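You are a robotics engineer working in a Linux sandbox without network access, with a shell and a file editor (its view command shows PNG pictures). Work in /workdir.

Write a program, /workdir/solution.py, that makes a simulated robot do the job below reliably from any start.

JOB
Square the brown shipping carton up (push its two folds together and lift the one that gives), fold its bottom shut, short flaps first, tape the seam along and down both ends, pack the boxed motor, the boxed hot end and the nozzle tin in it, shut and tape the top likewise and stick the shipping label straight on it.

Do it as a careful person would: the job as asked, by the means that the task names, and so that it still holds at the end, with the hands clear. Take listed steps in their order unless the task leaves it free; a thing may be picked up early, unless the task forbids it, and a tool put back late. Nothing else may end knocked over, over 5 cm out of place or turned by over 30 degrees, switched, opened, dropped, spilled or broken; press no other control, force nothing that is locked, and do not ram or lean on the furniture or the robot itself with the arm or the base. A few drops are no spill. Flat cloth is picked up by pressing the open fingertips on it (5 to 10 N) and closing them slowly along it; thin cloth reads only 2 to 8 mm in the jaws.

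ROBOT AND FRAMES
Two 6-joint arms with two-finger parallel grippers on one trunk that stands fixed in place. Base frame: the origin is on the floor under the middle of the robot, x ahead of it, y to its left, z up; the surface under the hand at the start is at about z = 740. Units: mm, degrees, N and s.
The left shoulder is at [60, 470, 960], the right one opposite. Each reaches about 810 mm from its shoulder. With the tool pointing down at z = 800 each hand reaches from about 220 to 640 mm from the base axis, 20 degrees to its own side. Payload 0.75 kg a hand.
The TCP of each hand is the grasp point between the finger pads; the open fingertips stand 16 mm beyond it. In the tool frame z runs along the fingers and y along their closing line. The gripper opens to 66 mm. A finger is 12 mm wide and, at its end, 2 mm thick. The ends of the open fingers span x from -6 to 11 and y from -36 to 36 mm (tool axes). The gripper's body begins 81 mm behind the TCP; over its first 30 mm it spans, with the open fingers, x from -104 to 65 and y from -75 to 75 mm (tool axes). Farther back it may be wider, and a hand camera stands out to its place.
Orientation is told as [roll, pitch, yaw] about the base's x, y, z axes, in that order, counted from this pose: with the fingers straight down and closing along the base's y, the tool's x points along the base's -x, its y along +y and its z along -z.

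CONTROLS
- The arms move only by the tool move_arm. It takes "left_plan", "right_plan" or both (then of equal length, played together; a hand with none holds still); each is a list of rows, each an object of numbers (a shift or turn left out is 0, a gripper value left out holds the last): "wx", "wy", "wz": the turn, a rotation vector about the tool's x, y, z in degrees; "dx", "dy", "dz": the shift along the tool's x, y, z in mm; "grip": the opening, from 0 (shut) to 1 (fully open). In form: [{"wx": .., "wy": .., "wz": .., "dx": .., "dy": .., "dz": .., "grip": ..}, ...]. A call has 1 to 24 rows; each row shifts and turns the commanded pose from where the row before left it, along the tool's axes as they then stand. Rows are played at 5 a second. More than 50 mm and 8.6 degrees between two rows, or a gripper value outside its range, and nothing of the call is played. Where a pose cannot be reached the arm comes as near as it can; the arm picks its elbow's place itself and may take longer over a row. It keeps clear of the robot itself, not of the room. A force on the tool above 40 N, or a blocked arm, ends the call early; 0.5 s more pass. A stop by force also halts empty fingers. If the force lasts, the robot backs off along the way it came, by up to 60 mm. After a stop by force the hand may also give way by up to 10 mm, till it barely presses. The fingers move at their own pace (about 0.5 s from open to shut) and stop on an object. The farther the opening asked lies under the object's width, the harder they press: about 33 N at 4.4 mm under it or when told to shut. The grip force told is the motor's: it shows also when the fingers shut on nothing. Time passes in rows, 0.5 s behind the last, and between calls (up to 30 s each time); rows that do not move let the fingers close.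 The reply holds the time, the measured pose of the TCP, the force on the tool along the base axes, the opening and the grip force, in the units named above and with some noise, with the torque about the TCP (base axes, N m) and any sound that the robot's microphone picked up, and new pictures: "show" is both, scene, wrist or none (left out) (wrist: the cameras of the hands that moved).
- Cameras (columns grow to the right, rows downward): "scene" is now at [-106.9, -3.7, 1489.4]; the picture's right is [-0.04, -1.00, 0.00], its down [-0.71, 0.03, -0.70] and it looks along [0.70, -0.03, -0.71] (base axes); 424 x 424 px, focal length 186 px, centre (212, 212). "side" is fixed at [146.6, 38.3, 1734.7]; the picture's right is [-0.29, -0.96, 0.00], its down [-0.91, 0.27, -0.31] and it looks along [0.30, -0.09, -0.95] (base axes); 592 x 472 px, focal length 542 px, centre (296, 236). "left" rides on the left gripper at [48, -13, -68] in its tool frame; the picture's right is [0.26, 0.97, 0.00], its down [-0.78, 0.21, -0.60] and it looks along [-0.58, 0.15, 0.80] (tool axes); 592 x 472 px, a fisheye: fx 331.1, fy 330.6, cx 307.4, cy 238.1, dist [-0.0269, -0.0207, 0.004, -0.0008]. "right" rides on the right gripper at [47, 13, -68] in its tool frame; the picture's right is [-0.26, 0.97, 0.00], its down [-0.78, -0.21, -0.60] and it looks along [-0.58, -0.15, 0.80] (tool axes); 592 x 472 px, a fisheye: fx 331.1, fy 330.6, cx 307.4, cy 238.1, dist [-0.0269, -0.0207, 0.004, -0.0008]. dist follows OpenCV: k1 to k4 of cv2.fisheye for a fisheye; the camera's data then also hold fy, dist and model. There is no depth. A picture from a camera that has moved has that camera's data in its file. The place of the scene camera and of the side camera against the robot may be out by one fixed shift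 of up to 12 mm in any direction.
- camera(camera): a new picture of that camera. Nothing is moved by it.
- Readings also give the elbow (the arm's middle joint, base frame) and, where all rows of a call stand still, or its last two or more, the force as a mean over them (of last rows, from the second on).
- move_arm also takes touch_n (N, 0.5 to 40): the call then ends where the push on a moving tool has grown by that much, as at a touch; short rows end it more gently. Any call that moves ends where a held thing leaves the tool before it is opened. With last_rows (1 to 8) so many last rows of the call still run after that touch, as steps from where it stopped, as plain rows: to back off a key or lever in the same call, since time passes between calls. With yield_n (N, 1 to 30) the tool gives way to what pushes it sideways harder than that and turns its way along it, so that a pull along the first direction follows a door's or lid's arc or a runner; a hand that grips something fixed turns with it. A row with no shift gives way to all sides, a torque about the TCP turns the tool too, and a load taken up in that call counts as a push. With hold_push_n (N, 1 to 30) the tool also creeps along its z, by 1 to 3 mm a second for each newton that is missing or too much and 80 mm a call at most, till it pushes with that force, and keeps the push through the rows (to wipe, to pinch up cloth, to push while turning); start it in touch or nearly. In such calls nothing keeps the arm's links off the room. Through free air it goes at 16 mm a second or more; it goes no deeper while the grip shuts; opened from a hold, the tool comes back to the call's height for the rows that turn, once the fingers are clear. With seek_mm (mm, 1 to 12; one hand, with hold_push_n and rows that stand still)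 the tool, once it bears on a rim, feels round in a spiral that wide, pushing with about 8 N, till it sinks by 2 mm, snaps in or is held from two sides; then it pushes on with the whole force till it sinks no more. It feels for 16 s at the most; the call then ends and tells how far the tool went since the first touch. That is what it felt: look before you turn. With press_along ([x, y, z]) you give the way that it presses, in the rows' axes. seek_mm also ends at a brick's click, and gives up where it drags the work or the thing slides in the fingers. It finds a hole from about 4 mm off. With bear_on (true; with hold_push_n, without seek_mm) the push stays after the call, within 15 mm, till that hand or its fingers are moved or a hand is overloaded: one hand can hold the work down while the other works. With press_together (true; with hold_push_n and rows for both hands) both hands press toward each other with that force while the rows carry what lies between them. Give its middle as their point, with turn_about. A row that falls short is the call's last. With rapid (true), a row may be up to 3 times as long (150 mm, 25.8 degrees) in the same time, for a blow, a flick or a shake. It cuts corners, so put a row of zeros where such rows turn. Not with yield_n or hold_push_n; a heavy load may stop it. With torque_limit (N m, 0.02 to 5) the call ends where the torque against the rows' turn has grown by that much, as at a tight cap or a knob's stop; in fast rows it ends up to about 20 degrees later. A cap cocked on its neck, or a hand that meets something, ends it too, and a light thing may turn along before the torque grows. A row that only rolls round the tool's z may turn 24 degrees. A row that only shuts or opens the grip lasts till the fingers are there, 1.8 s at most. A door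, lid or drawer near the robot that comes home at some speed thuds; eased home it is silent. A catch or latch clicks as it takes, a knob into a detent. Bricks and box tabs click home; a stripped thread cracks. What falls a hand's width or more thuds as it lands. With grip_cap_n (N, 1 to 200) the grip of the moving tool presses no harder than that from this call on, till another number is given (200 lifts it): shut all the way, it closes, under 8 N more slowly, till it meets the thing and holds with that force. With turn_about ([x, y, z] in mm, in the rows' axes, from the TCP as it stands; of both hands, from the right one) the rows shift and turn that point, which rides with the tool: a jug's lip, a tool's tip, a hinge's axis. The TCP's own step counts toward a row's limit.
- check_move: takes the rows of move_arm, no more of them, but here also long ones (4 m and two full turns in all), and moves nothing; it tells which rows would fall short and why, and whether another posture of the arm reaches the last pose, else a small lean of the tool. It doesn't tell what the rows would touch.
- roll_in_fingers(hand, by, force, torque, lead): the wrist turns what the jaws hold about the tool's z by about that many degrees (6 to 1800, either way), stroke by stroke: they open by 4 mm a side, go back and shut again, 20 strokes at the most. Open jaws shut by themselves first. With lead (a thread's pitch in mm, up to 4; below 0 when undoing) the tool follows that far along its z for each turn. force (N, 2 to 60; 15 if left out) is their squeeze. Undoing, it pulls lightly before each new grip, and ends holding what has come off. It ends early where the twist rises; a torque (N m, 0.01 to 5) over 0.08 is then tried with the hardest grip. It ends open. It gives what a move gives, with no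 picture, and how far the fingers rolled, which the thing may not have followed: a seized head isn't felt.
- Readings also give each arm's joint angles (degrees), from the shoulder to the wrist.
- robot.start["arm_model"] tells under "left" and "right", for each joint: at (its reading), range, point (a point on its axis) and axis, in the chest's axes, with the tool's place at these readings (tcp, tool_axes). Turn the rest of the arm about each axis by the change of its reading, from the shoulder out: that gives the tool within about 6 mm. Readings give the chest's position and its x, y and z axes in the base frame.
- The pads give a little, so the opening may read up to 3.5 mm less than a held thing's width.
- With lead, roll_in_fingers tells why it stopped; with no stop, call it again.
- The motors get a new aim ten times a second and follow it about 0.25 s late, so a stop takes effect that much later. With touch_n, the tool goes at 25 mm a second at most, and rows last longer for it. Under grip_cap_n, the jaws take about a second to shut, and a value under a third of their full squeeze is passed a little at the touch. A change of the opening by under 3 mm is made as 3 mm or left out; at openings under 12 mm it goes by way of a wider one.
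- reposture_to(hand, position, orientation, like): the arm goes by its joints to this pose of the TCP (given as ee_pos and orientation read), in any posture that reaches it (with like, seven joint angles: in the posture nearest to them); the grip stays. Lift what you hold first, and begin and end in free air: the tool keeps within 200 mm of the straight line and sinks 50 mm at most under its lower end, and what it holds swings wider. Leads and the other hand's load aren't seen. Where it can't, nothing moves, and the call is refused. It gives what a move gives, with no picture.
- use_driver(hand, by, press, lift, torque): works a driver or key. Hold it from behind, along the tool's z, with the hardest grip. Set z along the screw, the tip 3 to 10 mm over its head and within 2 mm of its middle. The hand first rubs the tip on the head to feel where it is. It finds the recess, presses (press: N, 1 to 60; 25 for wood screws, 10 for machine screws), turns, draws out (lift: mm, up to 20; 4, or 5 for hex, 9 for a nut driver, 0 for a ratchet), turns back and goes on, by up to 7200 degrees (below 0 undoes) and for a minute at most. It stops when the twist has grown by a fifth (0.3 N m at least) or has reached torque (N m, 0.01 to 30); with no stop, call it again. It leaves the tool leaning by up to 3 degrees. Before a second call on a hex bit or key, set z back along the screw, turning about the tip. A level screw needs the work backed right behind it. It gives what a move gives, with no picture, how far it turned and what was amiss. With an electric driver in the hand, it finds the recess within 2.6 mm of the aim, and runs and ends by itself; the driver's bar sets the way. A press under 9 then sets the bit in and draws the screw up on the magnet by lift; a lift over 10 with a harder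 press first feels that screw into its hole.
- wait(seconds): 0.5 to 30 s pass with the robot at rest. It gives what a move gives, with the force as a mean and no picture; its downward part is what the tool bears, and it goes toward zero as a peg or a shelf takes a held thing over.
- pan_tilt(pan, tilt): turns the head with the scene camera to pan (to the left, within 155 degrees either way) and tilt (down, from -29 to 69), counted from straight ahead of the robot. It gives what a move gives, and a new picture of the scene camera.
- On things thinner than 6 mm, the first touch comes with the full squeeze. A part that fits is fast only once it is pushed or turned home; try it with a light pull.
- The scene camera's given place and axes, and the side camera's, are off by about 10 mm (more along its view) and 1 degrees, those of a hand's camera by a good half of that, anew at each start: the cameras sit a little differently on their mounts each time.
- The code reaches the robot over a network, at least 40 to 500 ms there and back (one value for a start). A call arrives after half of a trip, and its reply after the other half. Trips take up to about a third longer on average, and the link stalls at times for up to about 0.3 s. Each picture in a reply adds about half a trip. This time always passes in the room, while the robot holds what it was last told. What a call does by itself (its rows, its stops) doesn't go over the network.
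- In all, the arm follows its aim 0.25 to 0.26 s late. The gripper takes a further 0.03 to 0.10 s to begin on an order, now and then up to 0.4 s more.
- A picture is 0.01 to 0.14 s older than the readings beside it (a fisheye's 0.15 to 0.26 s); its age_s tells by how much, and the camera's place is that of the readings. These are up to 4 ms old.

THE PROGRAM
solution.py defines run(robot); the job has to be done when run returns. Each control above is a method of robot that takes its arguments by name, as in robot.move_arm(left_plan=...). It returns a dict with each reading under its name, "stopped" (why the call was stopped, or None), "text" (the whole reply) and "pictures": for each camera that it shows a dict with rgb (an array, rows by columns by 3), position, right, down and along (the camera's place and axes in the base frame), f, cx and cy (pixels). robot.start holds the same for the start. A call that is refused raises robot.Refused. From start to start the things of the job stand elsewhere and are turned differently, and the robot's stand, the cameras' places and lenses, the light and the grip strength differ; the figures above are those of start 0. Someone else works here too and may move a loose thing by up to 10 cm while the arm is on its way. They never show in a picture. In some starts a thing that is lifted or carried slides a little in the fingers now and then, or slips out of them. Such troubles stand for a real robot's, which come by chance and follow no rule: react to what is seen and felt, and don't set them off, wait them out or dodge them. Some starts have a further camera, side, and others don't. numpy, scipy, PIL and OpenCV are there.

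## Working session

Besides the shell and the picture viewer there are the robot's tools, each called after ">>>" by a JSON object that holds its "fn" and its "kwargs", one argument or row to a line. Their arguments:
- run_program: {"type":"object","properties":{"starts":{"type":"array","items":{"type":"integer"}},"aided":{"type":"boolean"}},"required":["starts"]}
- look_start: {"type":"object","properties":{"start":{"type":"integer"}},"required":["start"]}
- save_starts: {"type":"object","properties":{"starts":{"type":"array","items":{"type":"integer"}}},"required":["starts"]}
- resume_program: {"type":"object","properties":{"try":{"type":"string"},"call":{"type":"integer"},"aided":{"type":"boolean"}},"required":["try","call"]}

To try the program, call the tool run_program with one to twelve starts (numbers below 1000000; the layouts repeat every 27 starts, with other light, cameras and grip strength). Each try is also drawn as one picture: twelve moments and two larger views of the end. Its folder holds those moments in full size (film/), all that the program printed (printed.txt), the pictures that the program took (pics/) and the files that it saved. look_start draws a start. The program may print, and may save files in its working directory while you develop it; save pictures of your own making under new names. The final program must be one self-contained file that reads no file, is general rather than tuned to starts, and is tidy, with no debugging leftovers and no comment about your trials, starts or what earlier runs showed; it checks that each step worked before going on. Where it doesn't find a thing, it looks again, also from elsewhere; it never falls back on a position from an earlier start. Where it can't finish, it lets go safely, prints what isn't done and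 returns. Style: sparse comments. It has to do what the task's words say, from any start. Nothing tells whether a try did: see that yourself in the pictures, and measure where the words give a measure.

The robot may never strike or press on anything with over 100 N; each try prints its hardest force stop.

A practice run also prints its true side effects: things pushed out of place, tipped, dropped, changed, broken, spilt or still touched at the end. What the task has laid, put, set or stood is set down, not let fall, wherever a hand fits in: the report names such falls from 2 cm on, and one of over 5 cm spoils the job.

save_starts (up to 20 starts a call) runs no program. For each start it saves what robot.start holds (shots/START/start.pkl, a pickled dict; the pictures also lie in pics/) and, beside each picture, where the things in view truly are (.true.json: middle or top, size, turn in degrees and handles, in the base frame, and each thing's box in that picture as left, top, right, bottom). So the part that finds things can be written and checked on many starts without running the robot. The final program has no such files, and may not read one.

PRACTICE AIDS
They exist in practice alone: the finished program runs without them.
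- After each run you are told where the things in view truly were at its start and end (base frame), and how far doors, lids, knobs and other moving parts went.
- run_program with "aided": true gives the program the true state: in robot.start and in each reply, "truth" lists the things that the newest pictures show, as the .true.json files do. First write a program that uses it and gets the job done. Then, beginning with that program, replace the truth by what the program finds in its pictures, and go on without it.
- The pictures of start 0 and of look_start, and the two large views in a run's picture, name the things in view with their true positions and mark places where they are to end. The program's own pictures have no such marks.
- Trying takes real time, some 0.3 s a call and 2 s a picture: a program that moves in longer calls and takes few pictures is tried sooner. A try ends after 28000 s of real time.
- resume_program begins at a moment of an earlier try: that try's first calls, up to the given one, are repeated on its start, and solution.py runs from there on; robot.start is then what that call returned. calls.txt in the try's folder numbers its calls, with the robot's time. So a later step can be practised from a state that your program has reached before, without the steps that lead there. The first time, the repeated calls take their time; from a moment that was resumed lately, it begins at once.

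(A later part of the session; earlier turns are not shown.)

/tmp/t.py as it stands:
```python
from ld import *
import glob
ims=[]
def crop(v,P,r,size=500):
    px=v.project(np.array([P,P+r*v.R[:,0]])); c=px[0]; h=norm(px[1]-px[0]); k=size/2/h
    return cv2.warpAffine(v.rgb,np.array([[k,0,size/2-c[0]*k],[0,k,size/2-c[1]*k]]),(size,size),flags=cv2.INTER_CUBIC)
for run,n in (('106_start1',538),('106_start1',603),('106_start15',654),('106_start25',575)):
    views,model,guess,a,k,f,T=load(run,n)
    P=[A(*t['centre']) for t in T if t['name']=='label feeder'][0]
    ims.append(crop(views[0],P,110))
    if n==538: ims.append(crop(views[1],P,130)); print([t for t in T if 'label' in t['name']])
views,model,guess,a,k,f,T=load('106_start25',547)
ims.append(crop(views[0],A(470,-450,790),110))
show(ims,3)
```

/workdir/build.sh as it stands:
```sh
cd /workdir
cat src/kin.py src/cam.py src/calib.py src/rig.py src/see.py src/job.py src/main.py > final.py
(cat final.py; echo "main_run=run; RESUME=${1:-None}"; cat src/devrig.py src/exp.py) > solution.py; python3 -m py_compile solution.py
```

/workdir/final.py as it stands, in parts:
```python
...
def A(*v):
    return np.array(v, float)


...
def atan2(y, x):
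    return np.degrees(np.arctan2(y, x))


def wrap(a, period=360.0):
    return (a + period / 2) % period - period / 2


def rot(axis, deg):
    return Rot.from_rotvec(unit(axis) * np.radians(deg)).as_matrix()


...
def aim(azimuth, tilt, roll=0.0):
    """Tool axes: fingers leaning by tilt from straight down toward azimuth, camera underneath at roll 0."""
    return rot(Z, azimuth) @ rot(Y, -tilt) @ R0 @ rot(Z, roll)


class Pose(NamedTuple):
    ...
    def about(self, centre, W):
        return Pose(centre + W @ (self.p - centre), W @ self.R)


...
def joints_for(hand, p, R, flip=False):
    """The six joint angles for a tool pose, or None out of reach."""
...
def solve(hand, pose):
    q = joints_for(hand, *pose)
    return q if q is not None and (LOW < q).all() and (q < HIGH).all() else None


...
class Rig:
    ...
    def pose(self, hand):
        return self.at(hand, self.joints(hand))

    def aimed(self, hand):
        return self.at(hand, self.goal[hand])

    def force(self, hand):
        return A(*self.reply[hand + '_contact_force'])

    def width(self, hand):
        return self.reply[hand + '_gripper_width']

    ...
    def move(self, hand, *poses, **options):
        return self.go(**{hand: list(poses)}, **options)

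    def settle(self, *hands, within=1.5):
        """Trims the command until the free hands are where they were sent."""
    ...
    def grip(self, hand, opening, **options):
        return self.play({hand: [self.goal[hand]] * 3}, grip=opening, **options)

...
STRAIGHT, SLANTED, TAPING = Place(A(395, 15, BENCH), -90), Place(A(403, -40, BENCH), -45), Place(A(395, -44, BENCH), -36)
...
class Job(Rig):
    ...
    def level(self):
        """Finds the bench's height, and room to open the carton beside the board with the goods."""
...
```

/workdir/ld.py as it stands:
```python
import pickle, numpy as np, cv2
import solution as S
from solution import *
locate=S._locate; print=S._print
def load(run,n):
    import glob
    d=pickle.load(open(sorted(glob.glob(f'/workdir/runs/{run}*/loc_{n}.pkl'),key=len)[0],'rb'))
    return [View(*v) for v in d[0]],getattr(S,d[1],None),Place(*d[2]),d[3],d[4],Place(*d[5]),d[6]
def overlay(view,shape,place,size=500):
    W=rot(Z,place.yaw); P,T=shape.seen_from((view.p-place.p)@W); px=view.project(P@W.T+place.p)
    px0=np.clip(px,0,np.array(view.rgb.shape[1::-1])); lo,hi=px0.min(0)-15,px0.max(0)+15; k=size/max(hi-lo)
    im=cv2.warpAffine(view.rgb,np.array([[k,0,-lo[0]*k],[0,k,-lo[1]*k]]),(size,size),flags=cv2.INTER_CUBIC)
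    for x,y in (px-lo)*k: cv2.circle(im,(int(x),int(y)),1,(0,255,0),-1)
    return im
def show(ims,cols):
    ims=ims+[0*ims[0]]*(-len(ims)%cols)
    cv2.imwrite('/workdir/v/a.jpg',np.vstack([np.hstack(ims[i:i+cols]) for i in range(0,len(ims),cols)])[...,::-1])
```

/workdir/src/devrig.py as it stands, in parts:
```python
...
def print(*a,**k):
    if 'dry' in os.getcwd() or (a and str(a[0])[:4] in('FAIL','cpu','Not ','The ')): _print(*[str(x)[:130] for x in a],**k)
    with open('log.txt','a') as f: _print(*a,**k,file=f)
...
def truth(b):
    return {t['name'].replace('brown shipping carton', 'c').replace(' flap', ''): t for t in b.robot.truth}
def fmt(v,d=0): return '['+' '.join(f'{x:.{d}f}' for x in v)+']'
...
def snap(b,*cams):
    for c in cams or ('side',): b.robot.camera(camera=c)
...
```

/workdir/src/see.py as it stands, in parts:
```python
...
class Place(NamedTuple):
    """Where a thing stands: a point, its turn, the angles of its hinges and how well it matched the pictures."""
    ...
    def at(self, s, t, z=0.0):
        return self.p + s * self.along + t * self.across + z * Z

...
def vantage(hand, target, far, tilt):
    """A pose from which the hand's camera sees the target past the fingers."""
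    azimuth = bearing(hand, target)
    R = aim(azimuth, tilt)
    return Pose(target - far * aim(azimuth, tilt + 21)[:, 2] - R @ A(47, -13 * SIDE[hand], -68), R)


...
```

View /workdir/v/a.jpg

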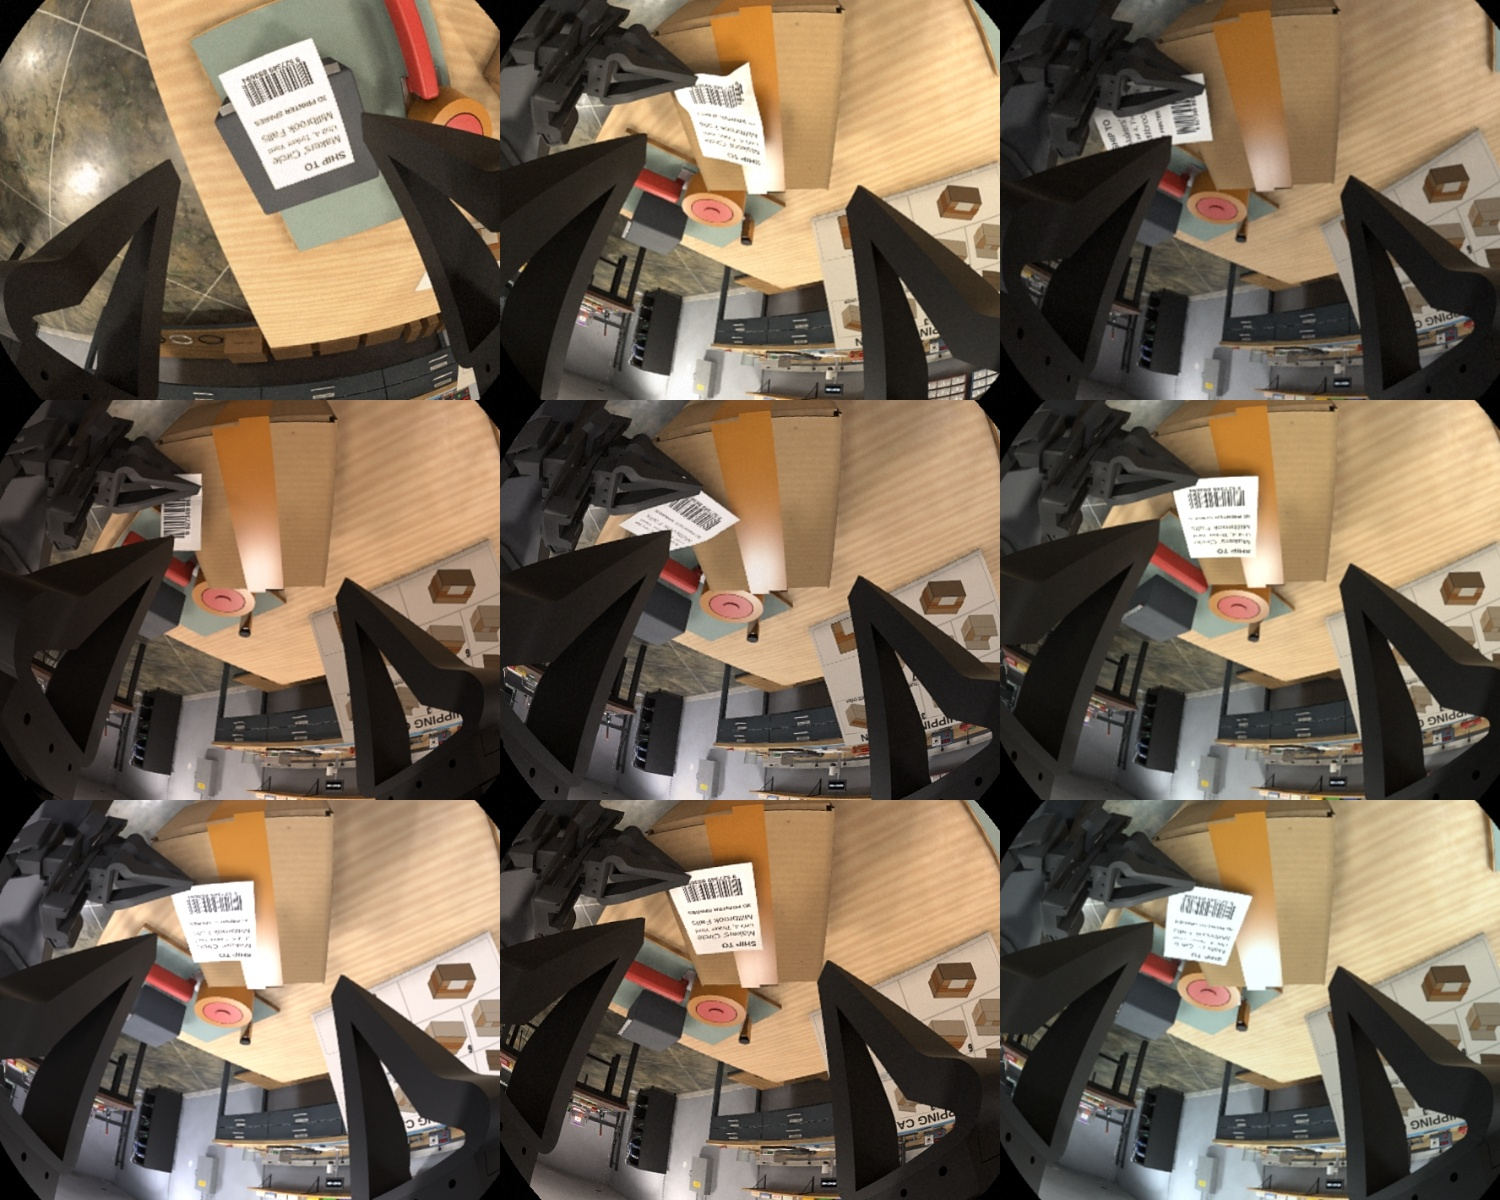

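```bash
cd /workdir && sed -i 's/if n==538: ims.append(crop(views\[1\],P,130)); print/if n==538: print/' /tmp/t.py && sed -i 's/size=500/size=400/' /tmp/t.py && ./py /tmp/t.py && cat > /tmp/t2.py <<'E'
from ld import *
for lab in (Place(A(394,-396,829),-12),Place(A(394,-450,829),12),Place(A(445,-452,829),12)):
  print(lab.p,lab.yaw)
  for tilt in (70,85):
    for rel in (0,30,55,75,90):
        P=Pose(lab.at(-50,-20),aim(lab.yaw+rel,tilt,90)); q=joints_for('right',*P)
        print('  ',tilt,rel,fmt(q),'w',fmt(P.p-199.7*P.R[:,2]),solve('right',P) is not None)
E
./py /tmp/t2.py; ./py - <<'E'
import json,glob
for s in range(27):
    for f in sorted(glob.glob(f'/workdir/shots/{s}/pics/*scene*.true.json')):
        T=json.load(open(f)); T=T if isinstance(T,list) else T.get('things',T)
        print(s,[(t['centre'][:2],t['yaw']+90) for t in T if t['name']=='shipping label'],end='; ')
E
```

```text
[{'name': 'shipping label', 'centre': [439.0, -452.0, 829.0], 'size': [76.0, 114.0, 0.0], 'yaw': -79.0, 'tilt': 0, 'foot_top_z': [828.0, 830.0]}, {'name': 'label feeder', 'centre': [465.0, -447.0, 791.0], 'size': [120.0, 118.0, 75.0], 'yaw': -79.0, 'tilt': 0, 'foot_top_z': [754.0, 829.0]}]
[ 394. -396.  829.] -12
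   70 0 [47 29 161 -124 76 -80] w [157 -366 897] True
   70 30 [4 34 168 167 92 -95] w [162 -463 897] True
   70 55 [-24 29 159 116 73 -97] w [204 -533 897] True
   70 75 [-28 28 147 88 70 -85] w [256 -572 897] True
   70 90 [-26 30 137 72 74 -77] w [302 -589 897] True
   85 0 [51 47 157 -117 96 -68] w [146 -364 846] True
   85 30 [2 56 163 161 123 -102] w [152 -467 846] True
   85 55 [-28 45 155 110 92 -109] w [195 -541 846] True
   85 75 [-31 41 143 87 85 -94] w [251 -582 846] True
   85 90 [-28 42 133 73 87 -85] w [300 -600 846] True
[ 394. -450.  829.] 12
   70 0 [-25 32 166 146 85 -101] w [166 -519 897] True
   70 30 [-42 28 150 95 70 -88] w [210 -606 897] True
   70 55 [-40 31 134 68 75 -75] w [276 -653 897] True
   70 75 [-35 35 121 53 84 -70] w [339 -667 897] True
   70 90 [-31 38 112 44 91 -69] w [388 -664 897] True
   85 0 [-28 52 161 136 110 -113] w [155 -521 846] True
   85 30 [-45 42 146 93 85 -98] w [201 -613 846] True
   85 55 [-42 42 130 70 88 -82] w [272 -663 846] True
   85 75 [-37 45 117 56 95 -75] w [339 -679 846] True
   85 90 [-32 48 107 47 102 -72] w [391 -675 846] True
[ 445. -452.  829.] 12
   70 0 [-18 28 157 151 75 -93] w [217 -521 897] True
   70 30 [-34 29 142 100 68 -81] w [261 -608 897] True
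   70 55 [-35 34 125 72 76 -68] w [327 -655 897] True
   70 75 [-31 39 111 56 86 -63] w [390 -669 897] True
   70 90 [-27 43 100 47 95 -63] w [439 -666 897] True
   85 0 [-20 45 154 147 101 -100] w [206 -523 846] True
   85 30 [-37 41 139 101 85 -90] w [252 -615 846] True
   85 55 [-37 44 122 76 89 -76] w [323 -665 846] True
   85 75 [-33 48 107 61 98 -68] w [390 -681 846] True
   85 90 [-28 52 96 52 106 -65] w [442 -677 846] True
0 [([396.0, -428.0], -3.0)]; 1 [([439.0, -452.0], 11.0)]; 2 [([385.0, -443.0], -1.0)]; 3 [([394.0, -401.0], -14.0)]; 4 [([417.0, -443.0], 0.0)]; 5 [([424.0, -455.0], 2.0)]; 6 [([391.0, -400.0], -2.0)]; 7 [([443.0, -424.0], 6.0)]; 8 [([432.0, -454.0], 9.0)]; 9 [([407.0, -447.0], -2.0)]; 10 [([419.0, -400.0], -6.0)]; 11 [([433.0, -433.0], -5.0)]; 12 [([394.0, -426.0], -6.0)]; 13 [([373.0, -437.0], -6.0)]; 14 [([441.0, -424.0], 8.0)]; 15 [([407.0, -402.0], -2.0)]; 16 [([435.0, -420.0], 2.0)]; 17 [([403.0, -397.0], -13.0)]; 18 [([403.0, -439.0], -2.0)]; 19 [([403.0, -419.0], -4.0)]; 20 [([399.0, -441.0], -8.0)]; 21 [([419.0, -405.0], -9.0)]; 22 [([398.0, -423.0], -3.0)]; 23 [([381.0, -416.0], -4.0)]; 24 [([401.0, -418.0], 7.0)]; 25 [([446.0, -445.0], 6.0)]; 26 [([398.0, -430.0], -9.0)]; 
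```

View /workdir/v/a.jpg

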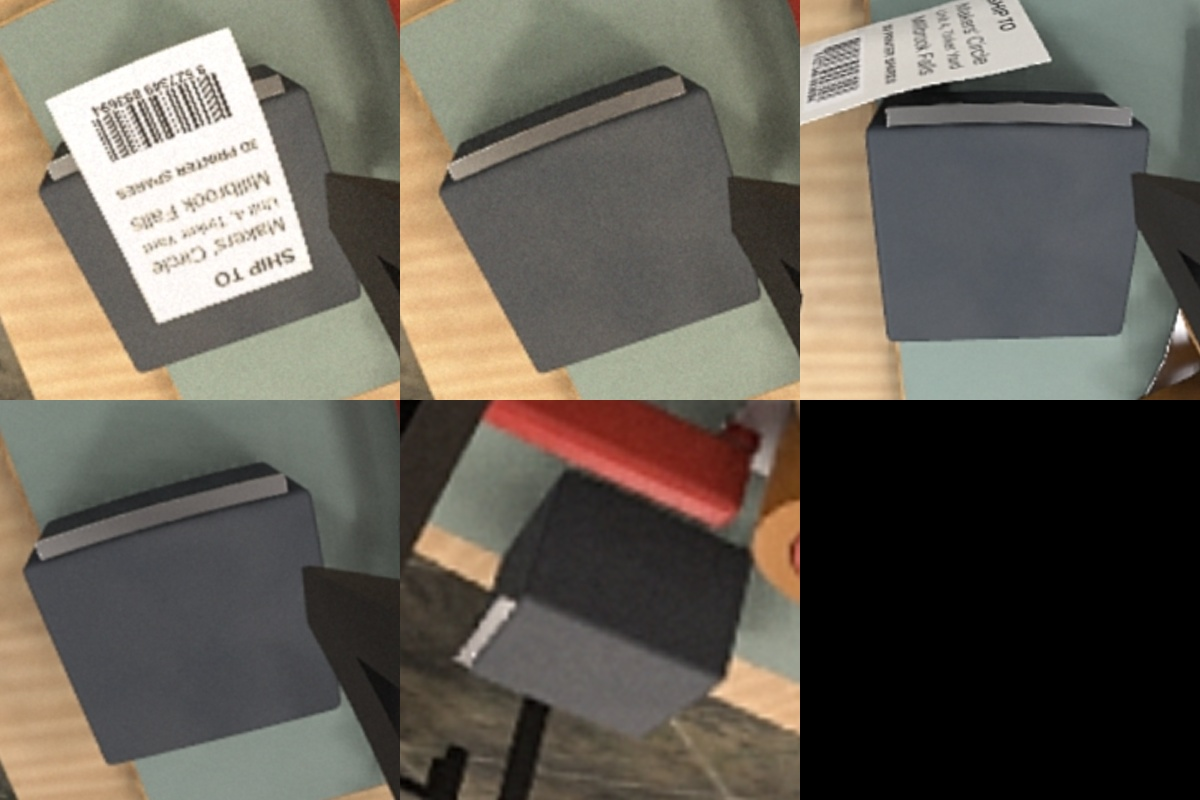

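```bash
cd /workdir && cat > src/exp.py <<'E'
def lab(b,tag):
    T=truth(b); t=T.get('shipping label'); f=T.get('label feeder')
    p,R=b.pose('right'); az=atan2(R[1,2],R[0,2])
    if t: print(b.robot.n,tag,'rel',fmt((A(*t['centre'])-p)@rot(Z,az)),'yaw%.0f'%wrap(az-t['yaw']-90),'tilt',t['tilt'],t['foot_top_z'],'F',fmt(b.force('right')),'w',b.width('right'),'e',fmt(p-b.aimed('right').p),f and (f['centre'][:2],f['yaw']))
    else: print(b.robot.n,tag,'?')
def exp(b):
    b.level(); label=b.label
    c=A(*truth(b)['shipping label']['centre']); print('err',fmt(label.p-c),fmt(b.shift))
    old=int(c[0]) in (385,391,407)
    take=Pose(label.at(-53,-30,1),aim(label.yaw+55,80,90)) if old else Pose(label.at(-47,-24,1),aim(label.yaw+80,84,90))
    ready=take-60*take.R[:,2]
    b.move('right',ready+100*Z,swing=True,grip=0.35)
    b.move('right',ready); snap(b,'right'); lab(b,'ready')
    b.move('right',take,speed=10); lab(b,'take')
    b.settle('right'); snap(b,'right'); lab(b,'settled')
    b.grip('right',0); lab(b,'grip')
    b.move('right',take-15*label.along+5*Z,speed=7); snap(b,'right'); lab(b,'pull')
    b.move('right',take-25*label.along+50*Z,speed=7); snap(b,'right'); lab(b,'lift')
    goal=Place(TAPING.at(0,-28,105),TAPING.yaw)
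    put=take.about(label.p,rot(Z,goal.yaw-label.yaw))+(goal.at(-10,0,12)-label.p)
    b.move('right',take+150*Z,put+70*Z,swing=True,speed=25); snap(b,'right'); lab(b,'swung')
    b.move('right',put,speed=7); lab(b,'put')
    b.move('left',vantage('left',goal.p,290,20),swing=True,rest=2); snap(b,'left'); lab(b,'end')
E
sh build.sh && echo ok
```

```text
ok
```

>>> {"fn": "run_program", "kwargs": {
  "starts": [2,6,1,3,13,24],
  "aided": true
}}

```text
start 2: the program ran to its end; ended at 67 s after 32 calls; force stops 0; side effects: ct label is still touched; picture: runs/107_start2/film.png
truly, at the start (base frame, mm): brown shipping carton middle [457.0, 70.0, 742.0], turned -94.0 degrees; boxed motor middle [539.0, 323.0, 775.0], turned -107.0 degrees; brown shipping carton inside top [412.0, 74.0, 818.0], turned -94.0 degrees; boxed hot end middle [454.0, 357.0, 769.0], turned -116.0 degrees; nozzle tin middle [369.0, 387.0, 766.0], turned -112.0 degrees; shipping label middle [385.0, -443.0, 829.0], turned -91.0 degrees; brown shipping carton back bottom flap middle [356.0, -73.0, 751.0], turned to 0.0 degrees (shut 90.0, open 0.0); brown shipping carton back wall middle [445.0, -79.0, 751.0], turned to 178.0 degrees (shut 90.0, open 0.0); brown shipping carton front bottom flap middle [368.0, 77.0, 742.0], turned to 0.0 degrees (shut 90.0, open 0.0); brown shipping carton left bottom flap middle [375.0, 112.0, 748.0], turned to 0.0 degrees (shut 90.0, open 0.0); brown shipping carton back top flap middle [534.0, -86.0, 751.0], turned to 0.0 degrees (shut 90.0, open 0.0); brown shipping carton left wall middle [459.0, 105.0, 748.0], turned to 2.0 degrees (shut 90.0, open 0.0); red tape gun middle [450.0, -295.0, 783.0], turned 1.0 degrees;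 brown shipping carton front top flap middle [545.0, 63.0, 742.0], turned to 0.0 degrees (shut 90.0, open 0.0); brown shipping carton left top flap middle [544.0, 99.0, 748.0], turned to 0.0 degrees (shut 90.0, open 0.0); order board middle [456.0, 356.0, 747.0], turned -112.0 degrees
truly, at the end (base frame, mm): brown shipping carton middle [457.0, 70.0, 742.0], turned -94.0 degrees; boxed motor middle [539.0, 323.0, 775.0], turned -107.0 degrees; brown shipping carton inside top [412.0, 74.0, 818.0], turned -94.0 degrees; boxed hot end middle [454.0, 357.0, 769.0], turned -116.0 degrees; nozzle tin middle [369.0, 387.0, 766.0], turned -112.0 degrees; shipping label middle [292.0, -93.0, 861.0], turned 137.0 degrees; brown shipping carton back bottom flap middle [356.0, -73.0, 751.0], turned to 0.0 degrees (shut 90.0, open 0.0); brown shipping carton right bottom flap middle [358.0, -108.0, 744.0], turned to -0.0 degrees (shut 90.0, open 0.0); brown shipping carton back wall middle [445.0, -79.0, 751.0], turned to 178.0 degrees (shut 90.0, open 0.0); brown shipping carton front bottom flap middle [368.0, 77.0, 742.0], turned to 0.0 degrees (shut 90.0, open 0.0); brown shipping carton left bottom flap middle [375.0, 112.0, 748.0], turned to 0.0 degrees (shut 90.0, open 0.0); brown shipping carton left wall middle [459.0, 105.0, 748.0], turned to 2.0 degrees (shut 90.0, open 0.0); brown shipping carton back top flap middle [534.0, -86.0, 751.0], turned to 0.0 degrees (shut 90.0, open 0.0); brown shipping carton front top flap middle [545.0, 63.0, 742.0], turned to 0.0 degrees (shut 90.0, open 0.0); red tape gun middle [450.0, -295.0, 783.0], turned 1.0 degrees; brown shipping carton left top flap middle [544.0, 99.0, 748.0], turned to 0.0 degrees (shut 90.0, open 0.0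)
truly, parts that move: brown shipping carton back bottom flap turns from 90 (shut) to 0 (open) degrees: 0 at the start, 0 to 0 on the way, 0 at the end; brown shipping carton back wall turns from 90 (shut) to 0 (open) degrees: 178 at the start, 178 to 178 on the way, 178 at the end; brown shipping carton front bottom flap turns from 90 (shut) to 0 (open) degrees: 0 at the start, 0 to 0 on the way, 0 at the end; brown shipping carton left bottom flap turns from 90 (shut) to 0 (open) degrees: 0 at the start, 0 to 0 on the way, 0 at the end; brown shipping carton back top flap turns from 90 (shut) to 0 (open) degrees: 0 at the start, 0 to 0 on the way, 0 at the end; brown shipping carton left wall turns from 90 (shut) to 0 (open) degrees: 2 at the start, 2 to 2 on the way, 2 at the end; brown shipping carton front top flap turns from 90 (shut) to 0 (open) degrees: 0 at the start, 0 to 0 on the way, 0 at the end; brown shipping carton left top flap turns from 90 (shut) to 0 (open) degrees: 0 at the start, 0 to 0 on the way, 0 at the end
cpu 3

start 6: the program ran to its end; ended at 53 s after 32 calls; force stops 0; side effects: ct label is still touched; picture: runs/107_start6/film.png
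truly, at the start (base frame, mm): boxed motor middle [518.0, 357.0, 775.0], turned -86.0 degrees; brown shipping carton inside top [369.0, 89.0, 818.0], turned -85.0 degrees; boxed hot end middle [426.0, 358.0, 769.0], turned -95.0 degrees; nozzle tin middle [336.0, 355.0, 766.0], turned -91.0 degrees; shipping label middle [391.0, -400.0, 829.0], turned -92.0 degrees; brown shipping carton back bottom flap middle [337.0, -64.0, 751.0], turned to 0.0 degrees (shut 90.0, open 0.0); brown shipping carton back wall middle [426.0, -56.0, 751.0], turned to 178.0 degrees (shut 90.0, open 0.0); brown shipping carton front bottom flap middle [325.0, 86.0, 742.0], turned to 0.0 degrees (shut 90.0, open 0.0); brown shipping carton left bottom flap middle [326.0, 121.0, 748.0], turned to 0.0 degrees (shut 90.0, open 0.0); brown shipping carton left wall middle [410.0, 128.0, 748.0], turned to 2.0 degrees (shut 90.0, open 0.0); brown shipping carton back top flap middle [514.0, -49.0, 751.0], turned to 0.0 degrees (shut 90.0, open 0.0); brown shipping carton front top flap middle [502.0, 100.0, 742.0], turned to 0.0 degrees (shut 90.0, open 0.0); brown shipping carton left top flap middle [495.0, 135.0, 748.0], turned to 0.0 degrees (shut 90.0, open 0.0); red tape gun middle [459.0, -253.0, 783.0], turned 0.0 degrees; order board middle [428.0, 358.0, 747.0], turned -91.0 degrees; packing tool board middle [458.0, -334.0, 747.0], turned -92.0 degrees
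truly, at the end (base frame, mm): brown shipping carton middle [413.0, 93.0, 742.0], turned -85.0 degrees; boxed motor middle [518.0, 357.0, 775.0], turned -86.0 degrees; brown shipping carton inside top [369.0, 89.0, 818.0], turned -85.0 degrees; boxed hot end middle [426.0, 358.0, 769.0], turned -95.0 degrees; nozzle tin middle [336.0, 355.0, 766.0], turned -91.0 degrees; shipping label middle [313.0, -101.0, 844.0], turned 131.0 degrees; brown shipping carton back bottom flap middle [337.0, -64.0, 751.0], turned to 0.0 degrees (shut 90.0, open 0.0); brown shipping carton back wall middle [426.0, -56.0, 751.0], turned to 178.0 degrees (shut 90.0, open 0.0); brown shipping carton front bottom flap middle [325.0, 86.0, 742.0], turned to 0.0 degrees (shut 90.0, open 0.0); brown shipping carton left bottom flap middle [326.0, 121.0, 748.0], turned to 0.0 degrees (shut 90.0, open 0.0); brown shipping carton back top flap middle [514.0, -49.0, 751.0], turned to 0.0 degrees (shut 90.0, open 0.0); brown shipping carton left wall middle [410.0, 128.0, 748.0], turned to 2.0 degrees (shut 90.0, open 0.0); red tape gun middle [459.0, -253.0, 783.0], turned 0.0 degrees; brown shipping carton front top flap middle [502.0, 100.0, 742.0], turned to 0.0 degrees (shut 90.0, open 0.0); brown shipping carton left top flap middle [495.0, 135.0, 748.0], turned to 0.0 degrees (shut 90.0, open 0.0); packing tool board middle [458.0, -334.0, 747.0], turned -92.0 degrees
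truly, parts that move: brown shipping carton back bottom flap turns from 90 (shut) to 0 (open) degrees: 0 at the start, 0 to 0 on the way, 0 at the end; brown shipping carton back wall turns from 90 (shut) to 0 (open) degrees: 178 at the start, 178 to 178 on the way, 178 at the end; brown shipping carton front bottom flap turns from 90 (shut) to 0 (open) degrees: 0 at the start, 0 to 0 on the way, 0 at the end; brown shipping carton left bottom flap turns from 90 (shut) to 0 (open) degrees: 0 at the start, 0 to 0 on the way, 0 at the end; brown shipping carton left wall turns from 90 (shut) to 0 (open) degrees: 2 at the start, 2 to 2 on the way, 2 at the end; brown shipping carton back top flap turns from 90 (shut) to 0 (open) degrees: 0 at the start, 0 to 0 on the way, 0 at the end; brown shipping carton front top flap turns from 90 (shut) to 0 (open) degrees: 0 at the start, 0 to 0 on the way, 0 at the end; brown shipping carton left top flap turns from 90 (shut) to 0 (open) degrees: 0 at the start, 0 to 0 on the way, 0 at the end
cpu 3

start 1: the program ran to its end; ended at 55 s after 33 calls; force stops 0; side effects: ct label is still touched; picture: runs/107_start1/film.png
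truly, at the start (base frame, mm): boxed motor middle [514.0, 315.0, 775.0], turned -84.0 degrees; brown shipping carton inside top [369.0, 76.0, 818.0], turned -96.0 degrees; boxed hot end middle [422.0, 313.0, 769.0], turned -93.0 degrees; nozzle tin middle [332.0, 306.0, 766.0], turned -89.0 degrees; shipping label middle [439.0, -452.0, 829.0], turned -79.0 degrees; brown shipping carton back bottom flap middle [309.0, -68.0, 751.0], turned to 0.0 degrees (shut 90.0, open 0.0); brown shipping carton back wall middle [398.0, -78.0, 751.0], turned to 178.0 degrees (shut 90.0, open 0.0); brown shipping carton front bottom flap middle [325.0, 81.0, 742.0], turned to 0.0 degrees (shut 90.0, open 0.0); brown shipping carton back top flap middle [486.0, -87.0, 751.0], turned to 0.0 degrees (shut 90.0, open 0.0); brown shipping carton left bottom flap middle [332.0, 115.0, 748.0], turned to 0.0 degrees (shut 90.0, open 0.0); brown shipping carton left wall middle [417.0, 106.0, 748.0], turned to 2.0 degrees (shut 90.0, open 0.0); brown shipping carton front top flap middle [502.0, 62.0, 742.0], turned to 0.0 degrees (shut 90.0, open 0.0); brown shipping carton left top flap middle [501.0, 98.0, 748.0], turned to 0.0 degrees (shut 90.0, open 0.0); red tape gun middle [471.0, -294.0, 783.0], turned 13.0 degrees; order board middle [424.0, 313.0, 747.0], turned -89.0 degrees; packing tool board middle [490.0, -373.0, 747.0], turned -79.0 degrees
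truly, at the end (base frame, mm): brown shipping carton middle [413.0, 72.0, 742.0], turned -96.0 degrees; boxed motor middle [514.0, 315.0, 775.0], turned -84.0 degrees; brown shipping carton inside top [369.0, 76.0, 818.0], turned -96.0 degrees; boxed hot end middle [422.0, 313.0, 769.0], turned -93.0 degrees; nozzle tin middle [332.0, 306.0, 766.0], turned -89.0 degrees; shipping label middle [364.0, -60.0, 841.0], turned -126.0 degrees; brown shipping carton back bottom flap middle [309.0, -68.0, 751.0], turned to 0.0 degrees (shut 90.0, open 0.0); brown shipping carton back wall middle [398.0, -78.0, 751.0], turned to 178.0 degrees (shut 90.0, open 0.0); brown shipping carton front bottom flap middle [325.0, 81.0, 742.0], turned to 0.0 degrees (shut 90.0, open 0.0); brown shipping carton left bottom flap middle [332.0, 115.0, 748.0], turned to 0.0 degrees (shut 90.0, open 0.0); brown shipping carton back top flap middle [486.0, -87.0, 751.0], turned to 0.0 degrees (shut 90.0, open 0.0); brown shipping carton left wall middle [417.0, 106.0, 748.0], turned to 2.0 degrees (shut 90.0, open 0.0); brown shipping carton front top flap middle [502.0, 62.0, 742.0], turned to 0.0 degrees (shut 90.0, open 0.0); brown shipping carton left top flap middle [501.0, 98.0, 748.0], turned to 0.0 degrees (shut 90.0, open 0.0); red tape gun middle [471.0, -294.0, 783.0], turned 13.0 degrees; packing tool board middle [490.0, -373.0, 747.0], turned -79.0 degrees
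truly, parts that move: brown shipping carton back bottom flap turns from 90 (shut) to 0 (open) degrees: 0 at the start, 0 to 0 on the way, 0 at the end; brown shipping carton back wall turns from 90 (shut) to 0 (open) degrees: 178 at the start, 178 to 178 on the way, 178 at the end; brown shipping carton front bottom flap turns from 90 (shut) to 0 (open) degrees: 0 at the start, 0 to 0 on the way, 0 at the end; brown shipping carton back top flap turns from 90 (shut) to 0 (open) degrees: 0 at the start, 0 to 0 on the way, 0 at the end; brown shipping carton left bottom flap turns from 90 (shut) to 0 (open) degrees: 0 at the start, 0 to 0 on the way, 0 at the end; brown shipping carton left wall turns from 90 (shut) to 0 (open) degrees: 2 at the start, 2 to 2 on the way, 2 at the end; brown shipping carton front top flap turns from 90 (shut) to 0 (open) degrees: 0 at the start, 0 to 0 on the way, 0 at the end; brown shipping carton left top flap turns from 90 (shut) to 0 (open) degrees: 0 at the start, 0 to 0 on the way, 0 at the end
cpu 3

start 3: the program ran to its end; ended at 50 s after 35 calls; force stops 0; side effects: ct label is still touched; picture: runs/107_start3/film.png
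truly, at the start (base frame, mm): brown shipping carton middle [444.0, 83.0, 742.0], turned -88.0 degrees; boxed motor middle [528.0, 338.0, 775.0], turned -73.0 degrees; brown shipping carton inside top [400.0, 82.0, 818.0], turned -88.0 degrees; boxed hot end middle [438.0, 319.0, 769.0], turned -82.0 degrees; nozzle tin middle [351.0, 295.0, 766.0], turned -78.0 degrees; shipping label middle [394.0, -401.0, 829.0], turned -104.0 degrees; brown shipping carton back bottom flap middle [362.0, -70.0, 751.0], turned to 0.0 degrees (shut 90.0, open 0.0); order board middle [440.0, 319.0, 747.0], turned -78.0 degrees; brown shipping carton front bottom flap middle [356.0, 80.0, 742.0], turned to 0.0 degrees (shut 90.0, open 0.0); brown shipping carton left bottom flap middle [358.0, 115.0, 748.0], turned to 0.0 degrees (shut 90.0, open 0.0); brown shipping carton back wall middle [450.0, -66.0, 751.0], turned to 178.0 degrees (shut 90.0, open 0.0); brown shipping carton left wall middle [443.0, 119.0, 748.0], turned to 2.0 degrees (shut 90.0, open 0.0); brown shipping carton left top flap middle [528.0, 122.0, 748.0], turned to 0.0 degrees (shut 90.0, open 0.0); brown shipping carton back top flap middle [539.0, -63.0, 751.0], turned to 0.0 degrees (shut 90.0, open 0.0); brown shipping carton front top flap middle [533.0, 87.0, 742.0], turned to 0.0 degrees (shut 90.0, open 0.0); red tape gun middle [491.0, -272.0, 783.0], turned -12.0 degrees
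truly, at the end (base frame, mm): brown shipping carton middle [444.0, 83.0, 742.0], turned -88.0 degrees; boxed motor middle [528.0, 338.0, 775.0], turned -73.0 degrees; brown shipping carton inside top [400.0, 82.0, 818.0], turned -88.0 degrees; boxed hot end middle [438.0, 319.0, 769.0], turned -82.0 degrees; nozzle tin middle [351.0, 295.0, 766.0], turned -78.0 degrees; shipping label middle [205.0, -379.0, 837.0], turned -47.0 degrees; label feeder middle [420.0, -407.0, 791.0], turned -104.0 degrees; brown shipping carton front bottom flap middle [356.0, 80.0, 742.0], turned to 0.0 degrees (shut 90.0, open 0.0); brown shipping carton left bottom flap middle [358.0, 115.0, 748.0], turned to 0.0 degrees (shut 90.0, open 0.0); brown shipping carton back bottom flap middle [362.0, -70.0, 751.0], turned to 0.0 degrees (shut 90.0, open 0.0); brown shipping carton left wall middle [443.0, 119.0, 748.0], turned to 2.0 degrees (shut 90.0, open 0.0); packing tool board middle [474.0, -351.0, 747.0], turned -104.0 degrees; brown shipping carton right bottom flap middle [367.0, -105.0, 744.0], turned to -0.0 degrees (shut 90.0, open 0.0); brown shipping carton back wall middle [450.0, -66.0, 751.0], turned to 178.0 degrees (shut 90.0, open 0.0); brown shipping carton left top flap middle [528.0, 122.0, 748.0], turned to 0.0 degrees (shut 90.0, open 0.0); brown shipping carton front top flap middle [533.0, 87.0, 742.0], turned to 0.0 degrees (shut 90.0, open 0.0)
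truly, parts that move: brown shipping carton back bottom flap turns from 90 (shut) to 0 (open) degrees: 0 at the start, 0 to 0 on the way, 0 at the end; brown shipping carton front bottom flap turns from 90 (shut) to 0 (open) degrees: 0 at the start, 0 to 0 on the way, 0 at the end; brown shipping carton left bottom flap turns from 90 (shut) to 0 (open) degrees: 0 at the start, 0 to 0 on the way, 0 at the end; brown shipping carton back wall turns from 90 (shut) to 0 (open) degrees: 178 at the start, 178 to 178 on the way, 178 at the end; brown shipping carton left wall turns from 90 (shut) to 0 (open) degrees: 2 at the start, 2 to 2 on the way, 2 at the end; brown shipping carton left top flap turns from 90 (shut) to 0 (open) degrees: 0 at the start, 0 to 0 on the way, 0 at the end; brown shipping carton back top flap turns from 90 (shut) to 0 (open) degrees: 0 at the start, 0 to 0 on the way, 0 at the end; brown shipping carton front top flap turns from 90 (shut) to 0 (open) degrees: 0 at the start, 0 to 0 on the way, 0 at the end
cpu 3

start 13: the program ran to its end; ended at 127 s after 48 calls; force stops 0; side effects: ct label is still touched; picture: runs/107_start13/film.png
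truly, at the start (base frame, mm): brown shipping carton middle [395.0, 66.0, 742.0], turned -101.0 degrees; boxed motor middle [492.0, 293.0, 775.0], turned -93.0 degrees; brown shipping carton inside top [351.0, 74.0, 818.0], turned -101.0 degrees; boxed hot end middle [401.0, 306.0, 769.0], turned -102.0 degrees; nozzle tin middle [311.0, 315.0, 766.0], turned -98.0 degrees; shipping label middle [373.0, -437.0, 829.0], turned -96.0 degrees; order board middle [403.0, 306.0, 747.0], turned -98.0 degrees; brown shipping carton back wall middle [365.0, -81.0, 751.0], turned to 178.0 degrees (shut 90.0, open 0.0); brown shipping carton back bottom flap middle [278.0, -64.0, 751.0], turned to 0.0 degrees (shut 90.0, open 0.0); brown shipping carton back top flap middle [452.0, -99.0, 751.0], turned to 0.0 degrees (shut 90.0, open 0.0); brown shipping carton front bottom flap middle [308.0, 83.0, 742.0], turned to 0.0 degrees (shut 90.0, open 0.0); brown shipping carton left wall middle [402.0, 100.0, 748.0], turned to 2.0 degrees (shut 90.0, open 0.0); brown shipping carton left bottom flap middle [319.0, 117.0, 748.0], turned to 0.0 degrees (shut 90.0, open 0.0); brown shipping carton front top flap middle [482.0, 48.0, 742.0], turned to 0.0 degrees (shut 90.0, open 0.0); grey work t-shirt middle [472.0, 583.0, 784.0], its own corners (two of the hem, then the upper outer ends) [[378.0, 575.0, 743.0], [482.0, 601.0, 742.0], [391.0, 454.0, 752.0], [403.0, 642.0, 741.0]], the middle of its top edge [582.0, 551.0, 745.0], 12% lying open; brown shipping carton left top flap middle [485.0, 83.0, 748.0], turned to 0.0 degrees (shut 90.0, open 0.0)
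truly, at the end (base frame, mm): brown shipping carton middle [395.0, 66.0, 742.0], turned -101.0 degrees; boxed motor middle [492.0, 293.0, 775.0], turned -93.0 degrees; brown shipping carton inside top [351.0, 74.0, 818.0], turned -101.0 degrees; boxed hot end middle [401.0, 306.0, 769.0], turned -102.0 degrees; nozzle tin middle [311.0, 315.0, 766.0], turned -98.0 degrees; shipping label middle [623.0, -472.0, 934.0], turned 75.0 degrees; brown shipping carton front bottom flap middle [308.0, 83.0, 742.0], turned to 0.0 degrees (shut 90.0, open 0.0); brown shipping carton left bottom flap middle [319.0, 117.0, 748.0], turned to 0.0 degrees (shut 90.0, open 0.0); brown shipping carton left wall middle [402.0, 100.0, 748.0], turned to 2.0 degrees (shut 90.0, open 0.0); brown shipping carton back bottom flap middle [278.0, -64.0, 751.0], turned to 0.0 degrees (shut 90.0, open 0.0); brown shipping carton back wall middle [365.0, -81.0, 751.0], turned to 178.0 degrees (shut 90.0, open 0.0); red tape gun middle [452.0, -296.0, 783.0], turned -4.0 degrees; label feeder middle [399.0, -440.0, 791.0], turned -96.0 degrees; packing tool board middle [445.0, -377.0, 747.0], turned -96.0 degrees; brown shipping carton left top flap middle [485.0, 83.0, 748.0], turned to 0.0 degrees (shut 90.0, open 0.0); brown shipping carton front top flap middle [482.0, 48.0, 742.0], turned to 0.0 degrees (shut 90.0, open 0.0)
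truly, parts that move: brown shipping carton back wall turns from 90 (shut) to 0 (open) degrees: 178 at the start, 178 to 178 on the way, 178 at the end; brown shipping carton back bottom flap turns from 90 (shut) to 0 (open) degrees: 0 at the start, 0 to 0 on the way, 0 at the end; brown shipping carton back top flap turns from 90 (shut) to 0 (open) degrees: 0 at the start, 0 to 0 on the way, 0 at the end; brown shipping carton front bottom flap turns from 90 (shut) to 0 (open) degrees: 0 at the start, 0 to 0 on the way, 0 at the end; brown shipping carton left wall turns from 90 (shut) to 0 (open) degrees: 2 at the start, 2 to 2 on the way, 2 at the end; brown shipping carton left bottom flap turns from 90 (shut) to 0 (open) degrees: 0 at the start, 0 to 0 on the way, 0 at the end; brown shipping carton front top flap turns from 90 (shut) to 0 (open) degrees: 0 at the start, 0 to 0 on the way, 0 at the end; brown shipping carton left top flap turns from 90 (shut) to 0 (open) degrees: 0 at the start, 0 to 0 on the way, 0 at the end
cpu 18

start 24: the program ran to its end; ended at 124 s after 49 calls; force stops 0; side effects: ct label is still touched; picture: runs/107_start24/film.png
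truly, at the start (base frame, mm): brown shipping carton middle [434.0, 100.0, 742.0], turned -68.0 degrees; boxed motor middle [544.0, 331.0, 775.0], turned -102.0 degrees; brown shipping carton inside top [393.0, 83.0, 818.0], turned -68.0 degrees; boxed hot end middle [456.0, 358.0, 769.0], turned -111.0 degrees; nozzle tin middle [368.0, 380.0, 766.0], turned -107.0 degrees; shipping label middle [401.0, -418.0, 829.0], turned -83.0 degrees; brown shipping carton back bottom flap middle [408.0, -72.0, 751.0], turned to 0.0 degrees (shut 90.0, open 0.0); brown shipping carton front bottom flap middle [352.0, 67.0, 742.0], turned to 0.0 degrees (shut 90.0, open 0.0); brown shipping carton back wall middle [490.0, -39.0, 751.0], turned to 178.0 degrees (shut 90.0, open 0.0); brown shipping carton left bottom flap middle [342.0, 101.0, 748.0], turned to 0.0 degrees (shut 90.0, open 0.0); order board middle [458.0, 358.0, 747.0], turned -107.0 degrees; brown shipping carton left wall middle [421.0, 133.0, 748.0], turned to 2.0 degrees (shut 90.0, open 0.0); brown shipping carton left top flap middle [500.0, 165.0, 748.0], turned to 0.0 degrees (shut 90.0, open 0.0); red tape gun middle [446.0, -263.0, 783.0], turned 9.0 degrees; brown shipping carton back top flap middle [573.0, -5.0, 751.0], turned to 0.0 degrees (shut 90.0, open 0.0); brown shipping carton front top flap middle [516.0, 133.0, 742.0], turned to 0.0 degrees (shut 90.0, open 0.0)
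truly, at the end (base frame, mm): brown shipping carton middle [434.0, 100.0, 742.0], turned -68.0 degrees; boxed motor middle [544.0, 331.0, 775.0], turned -102.0 degrees; brown shipping carton inside top [393.0, 83.0, 818.0], turned -68.0 degrees; boxed hot end middle [456.0, 358.0, 769.0], turned -111.0 degrees; nozzle tin middle [368.0, 380.0, 766.0], turned -107.0 degrees; shipping label middle [370.0, -69.0, 842.0], turned -132.0 degrees; brown shipping carton back bottom flap middle [408.0, -72.0, 751.0], turned to 0.0 degrees (shut 90.0, open 0.0); brown shipping carton right bottom flap middle [425.0, -103.0, 744.0], turned to -0.0 degrees (shut 90.0, open 0.0); brown shipping carton front bottom flap middle [352.0, 67.0, 742.0], turned to 0.0 degrees (shut 90.0, open 0.0); brown shipping carton left bottom flap middle [342.0, 101.0, 748.0], turned to 0.0 degrees (shut 90.0, open 0.0); brown shipping carton back wall middle [490.0, -39.0, 751.0], turned to 178.0 degrees (shut 90.0, open 0.0); brown shipping carton left wall middle [421.0, 133.0, 748.0], turned to 2.0 degrees (shut 90.0, open 0.0); red tape gun middle [446.0, -263.0, 783.0], turned 9.0 degrees; brown shipping carton back top flap middle [573.0, -5.0, 751.0], turned to 0.0 degrees (shut 90.0, open 0.0); brown shipping carton front top flap middle [516.0, 133.0, 742.0], turned to 0.0 degrees (shut 90.0, open 0.0); brown shipping carton left top flap middle [500.0, 165.0, 748.0], turned to 0.0 degrees (shut 90.0, open 0.0)
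truly, parts that move: brown shipping carton back bottom flap turns from 90 (shut) to 0 (open) degrees: 0 at the start, 0 to 0 on the way, 0 at the end; brown shipping carton front bottom flap turns from 90 (shut) to 0 (open) degrees: 0 at the start, 0 to 0 on the way, 0 at the end; brown shipping carton back wall turns from 90 (shut) to 0 (open) degrees: 178 at the start, 178 to 178 on the way, 178 at the end; brown shipping carton left bottom flap turns from 90 (shut) to 0 (open) degrees: 0 at the start, 0 to 0 on the way, 0 at the end; brown shipping carton left wall turns from 90 (shut) to 0 (open) degrees: 2 at the start, 2 to 2 on the way, 2 at the end; brown shipping carton left top flap turns from 90 (shut) to 0 (open) degrees: 0 at the start, 0 to 0 on the way, 0 at the end; brown shipping carton back top flap turns from 90 (shut) to 0 (open) degrees: 0 at the start, 0 to 0 on the way, 0 at the end; brown shipping carton front top flap turns from 90 (shut) to 0 (open) degrees: 0 at the start, 0 to 0 on the way, 0 at the end
cpu 18
```

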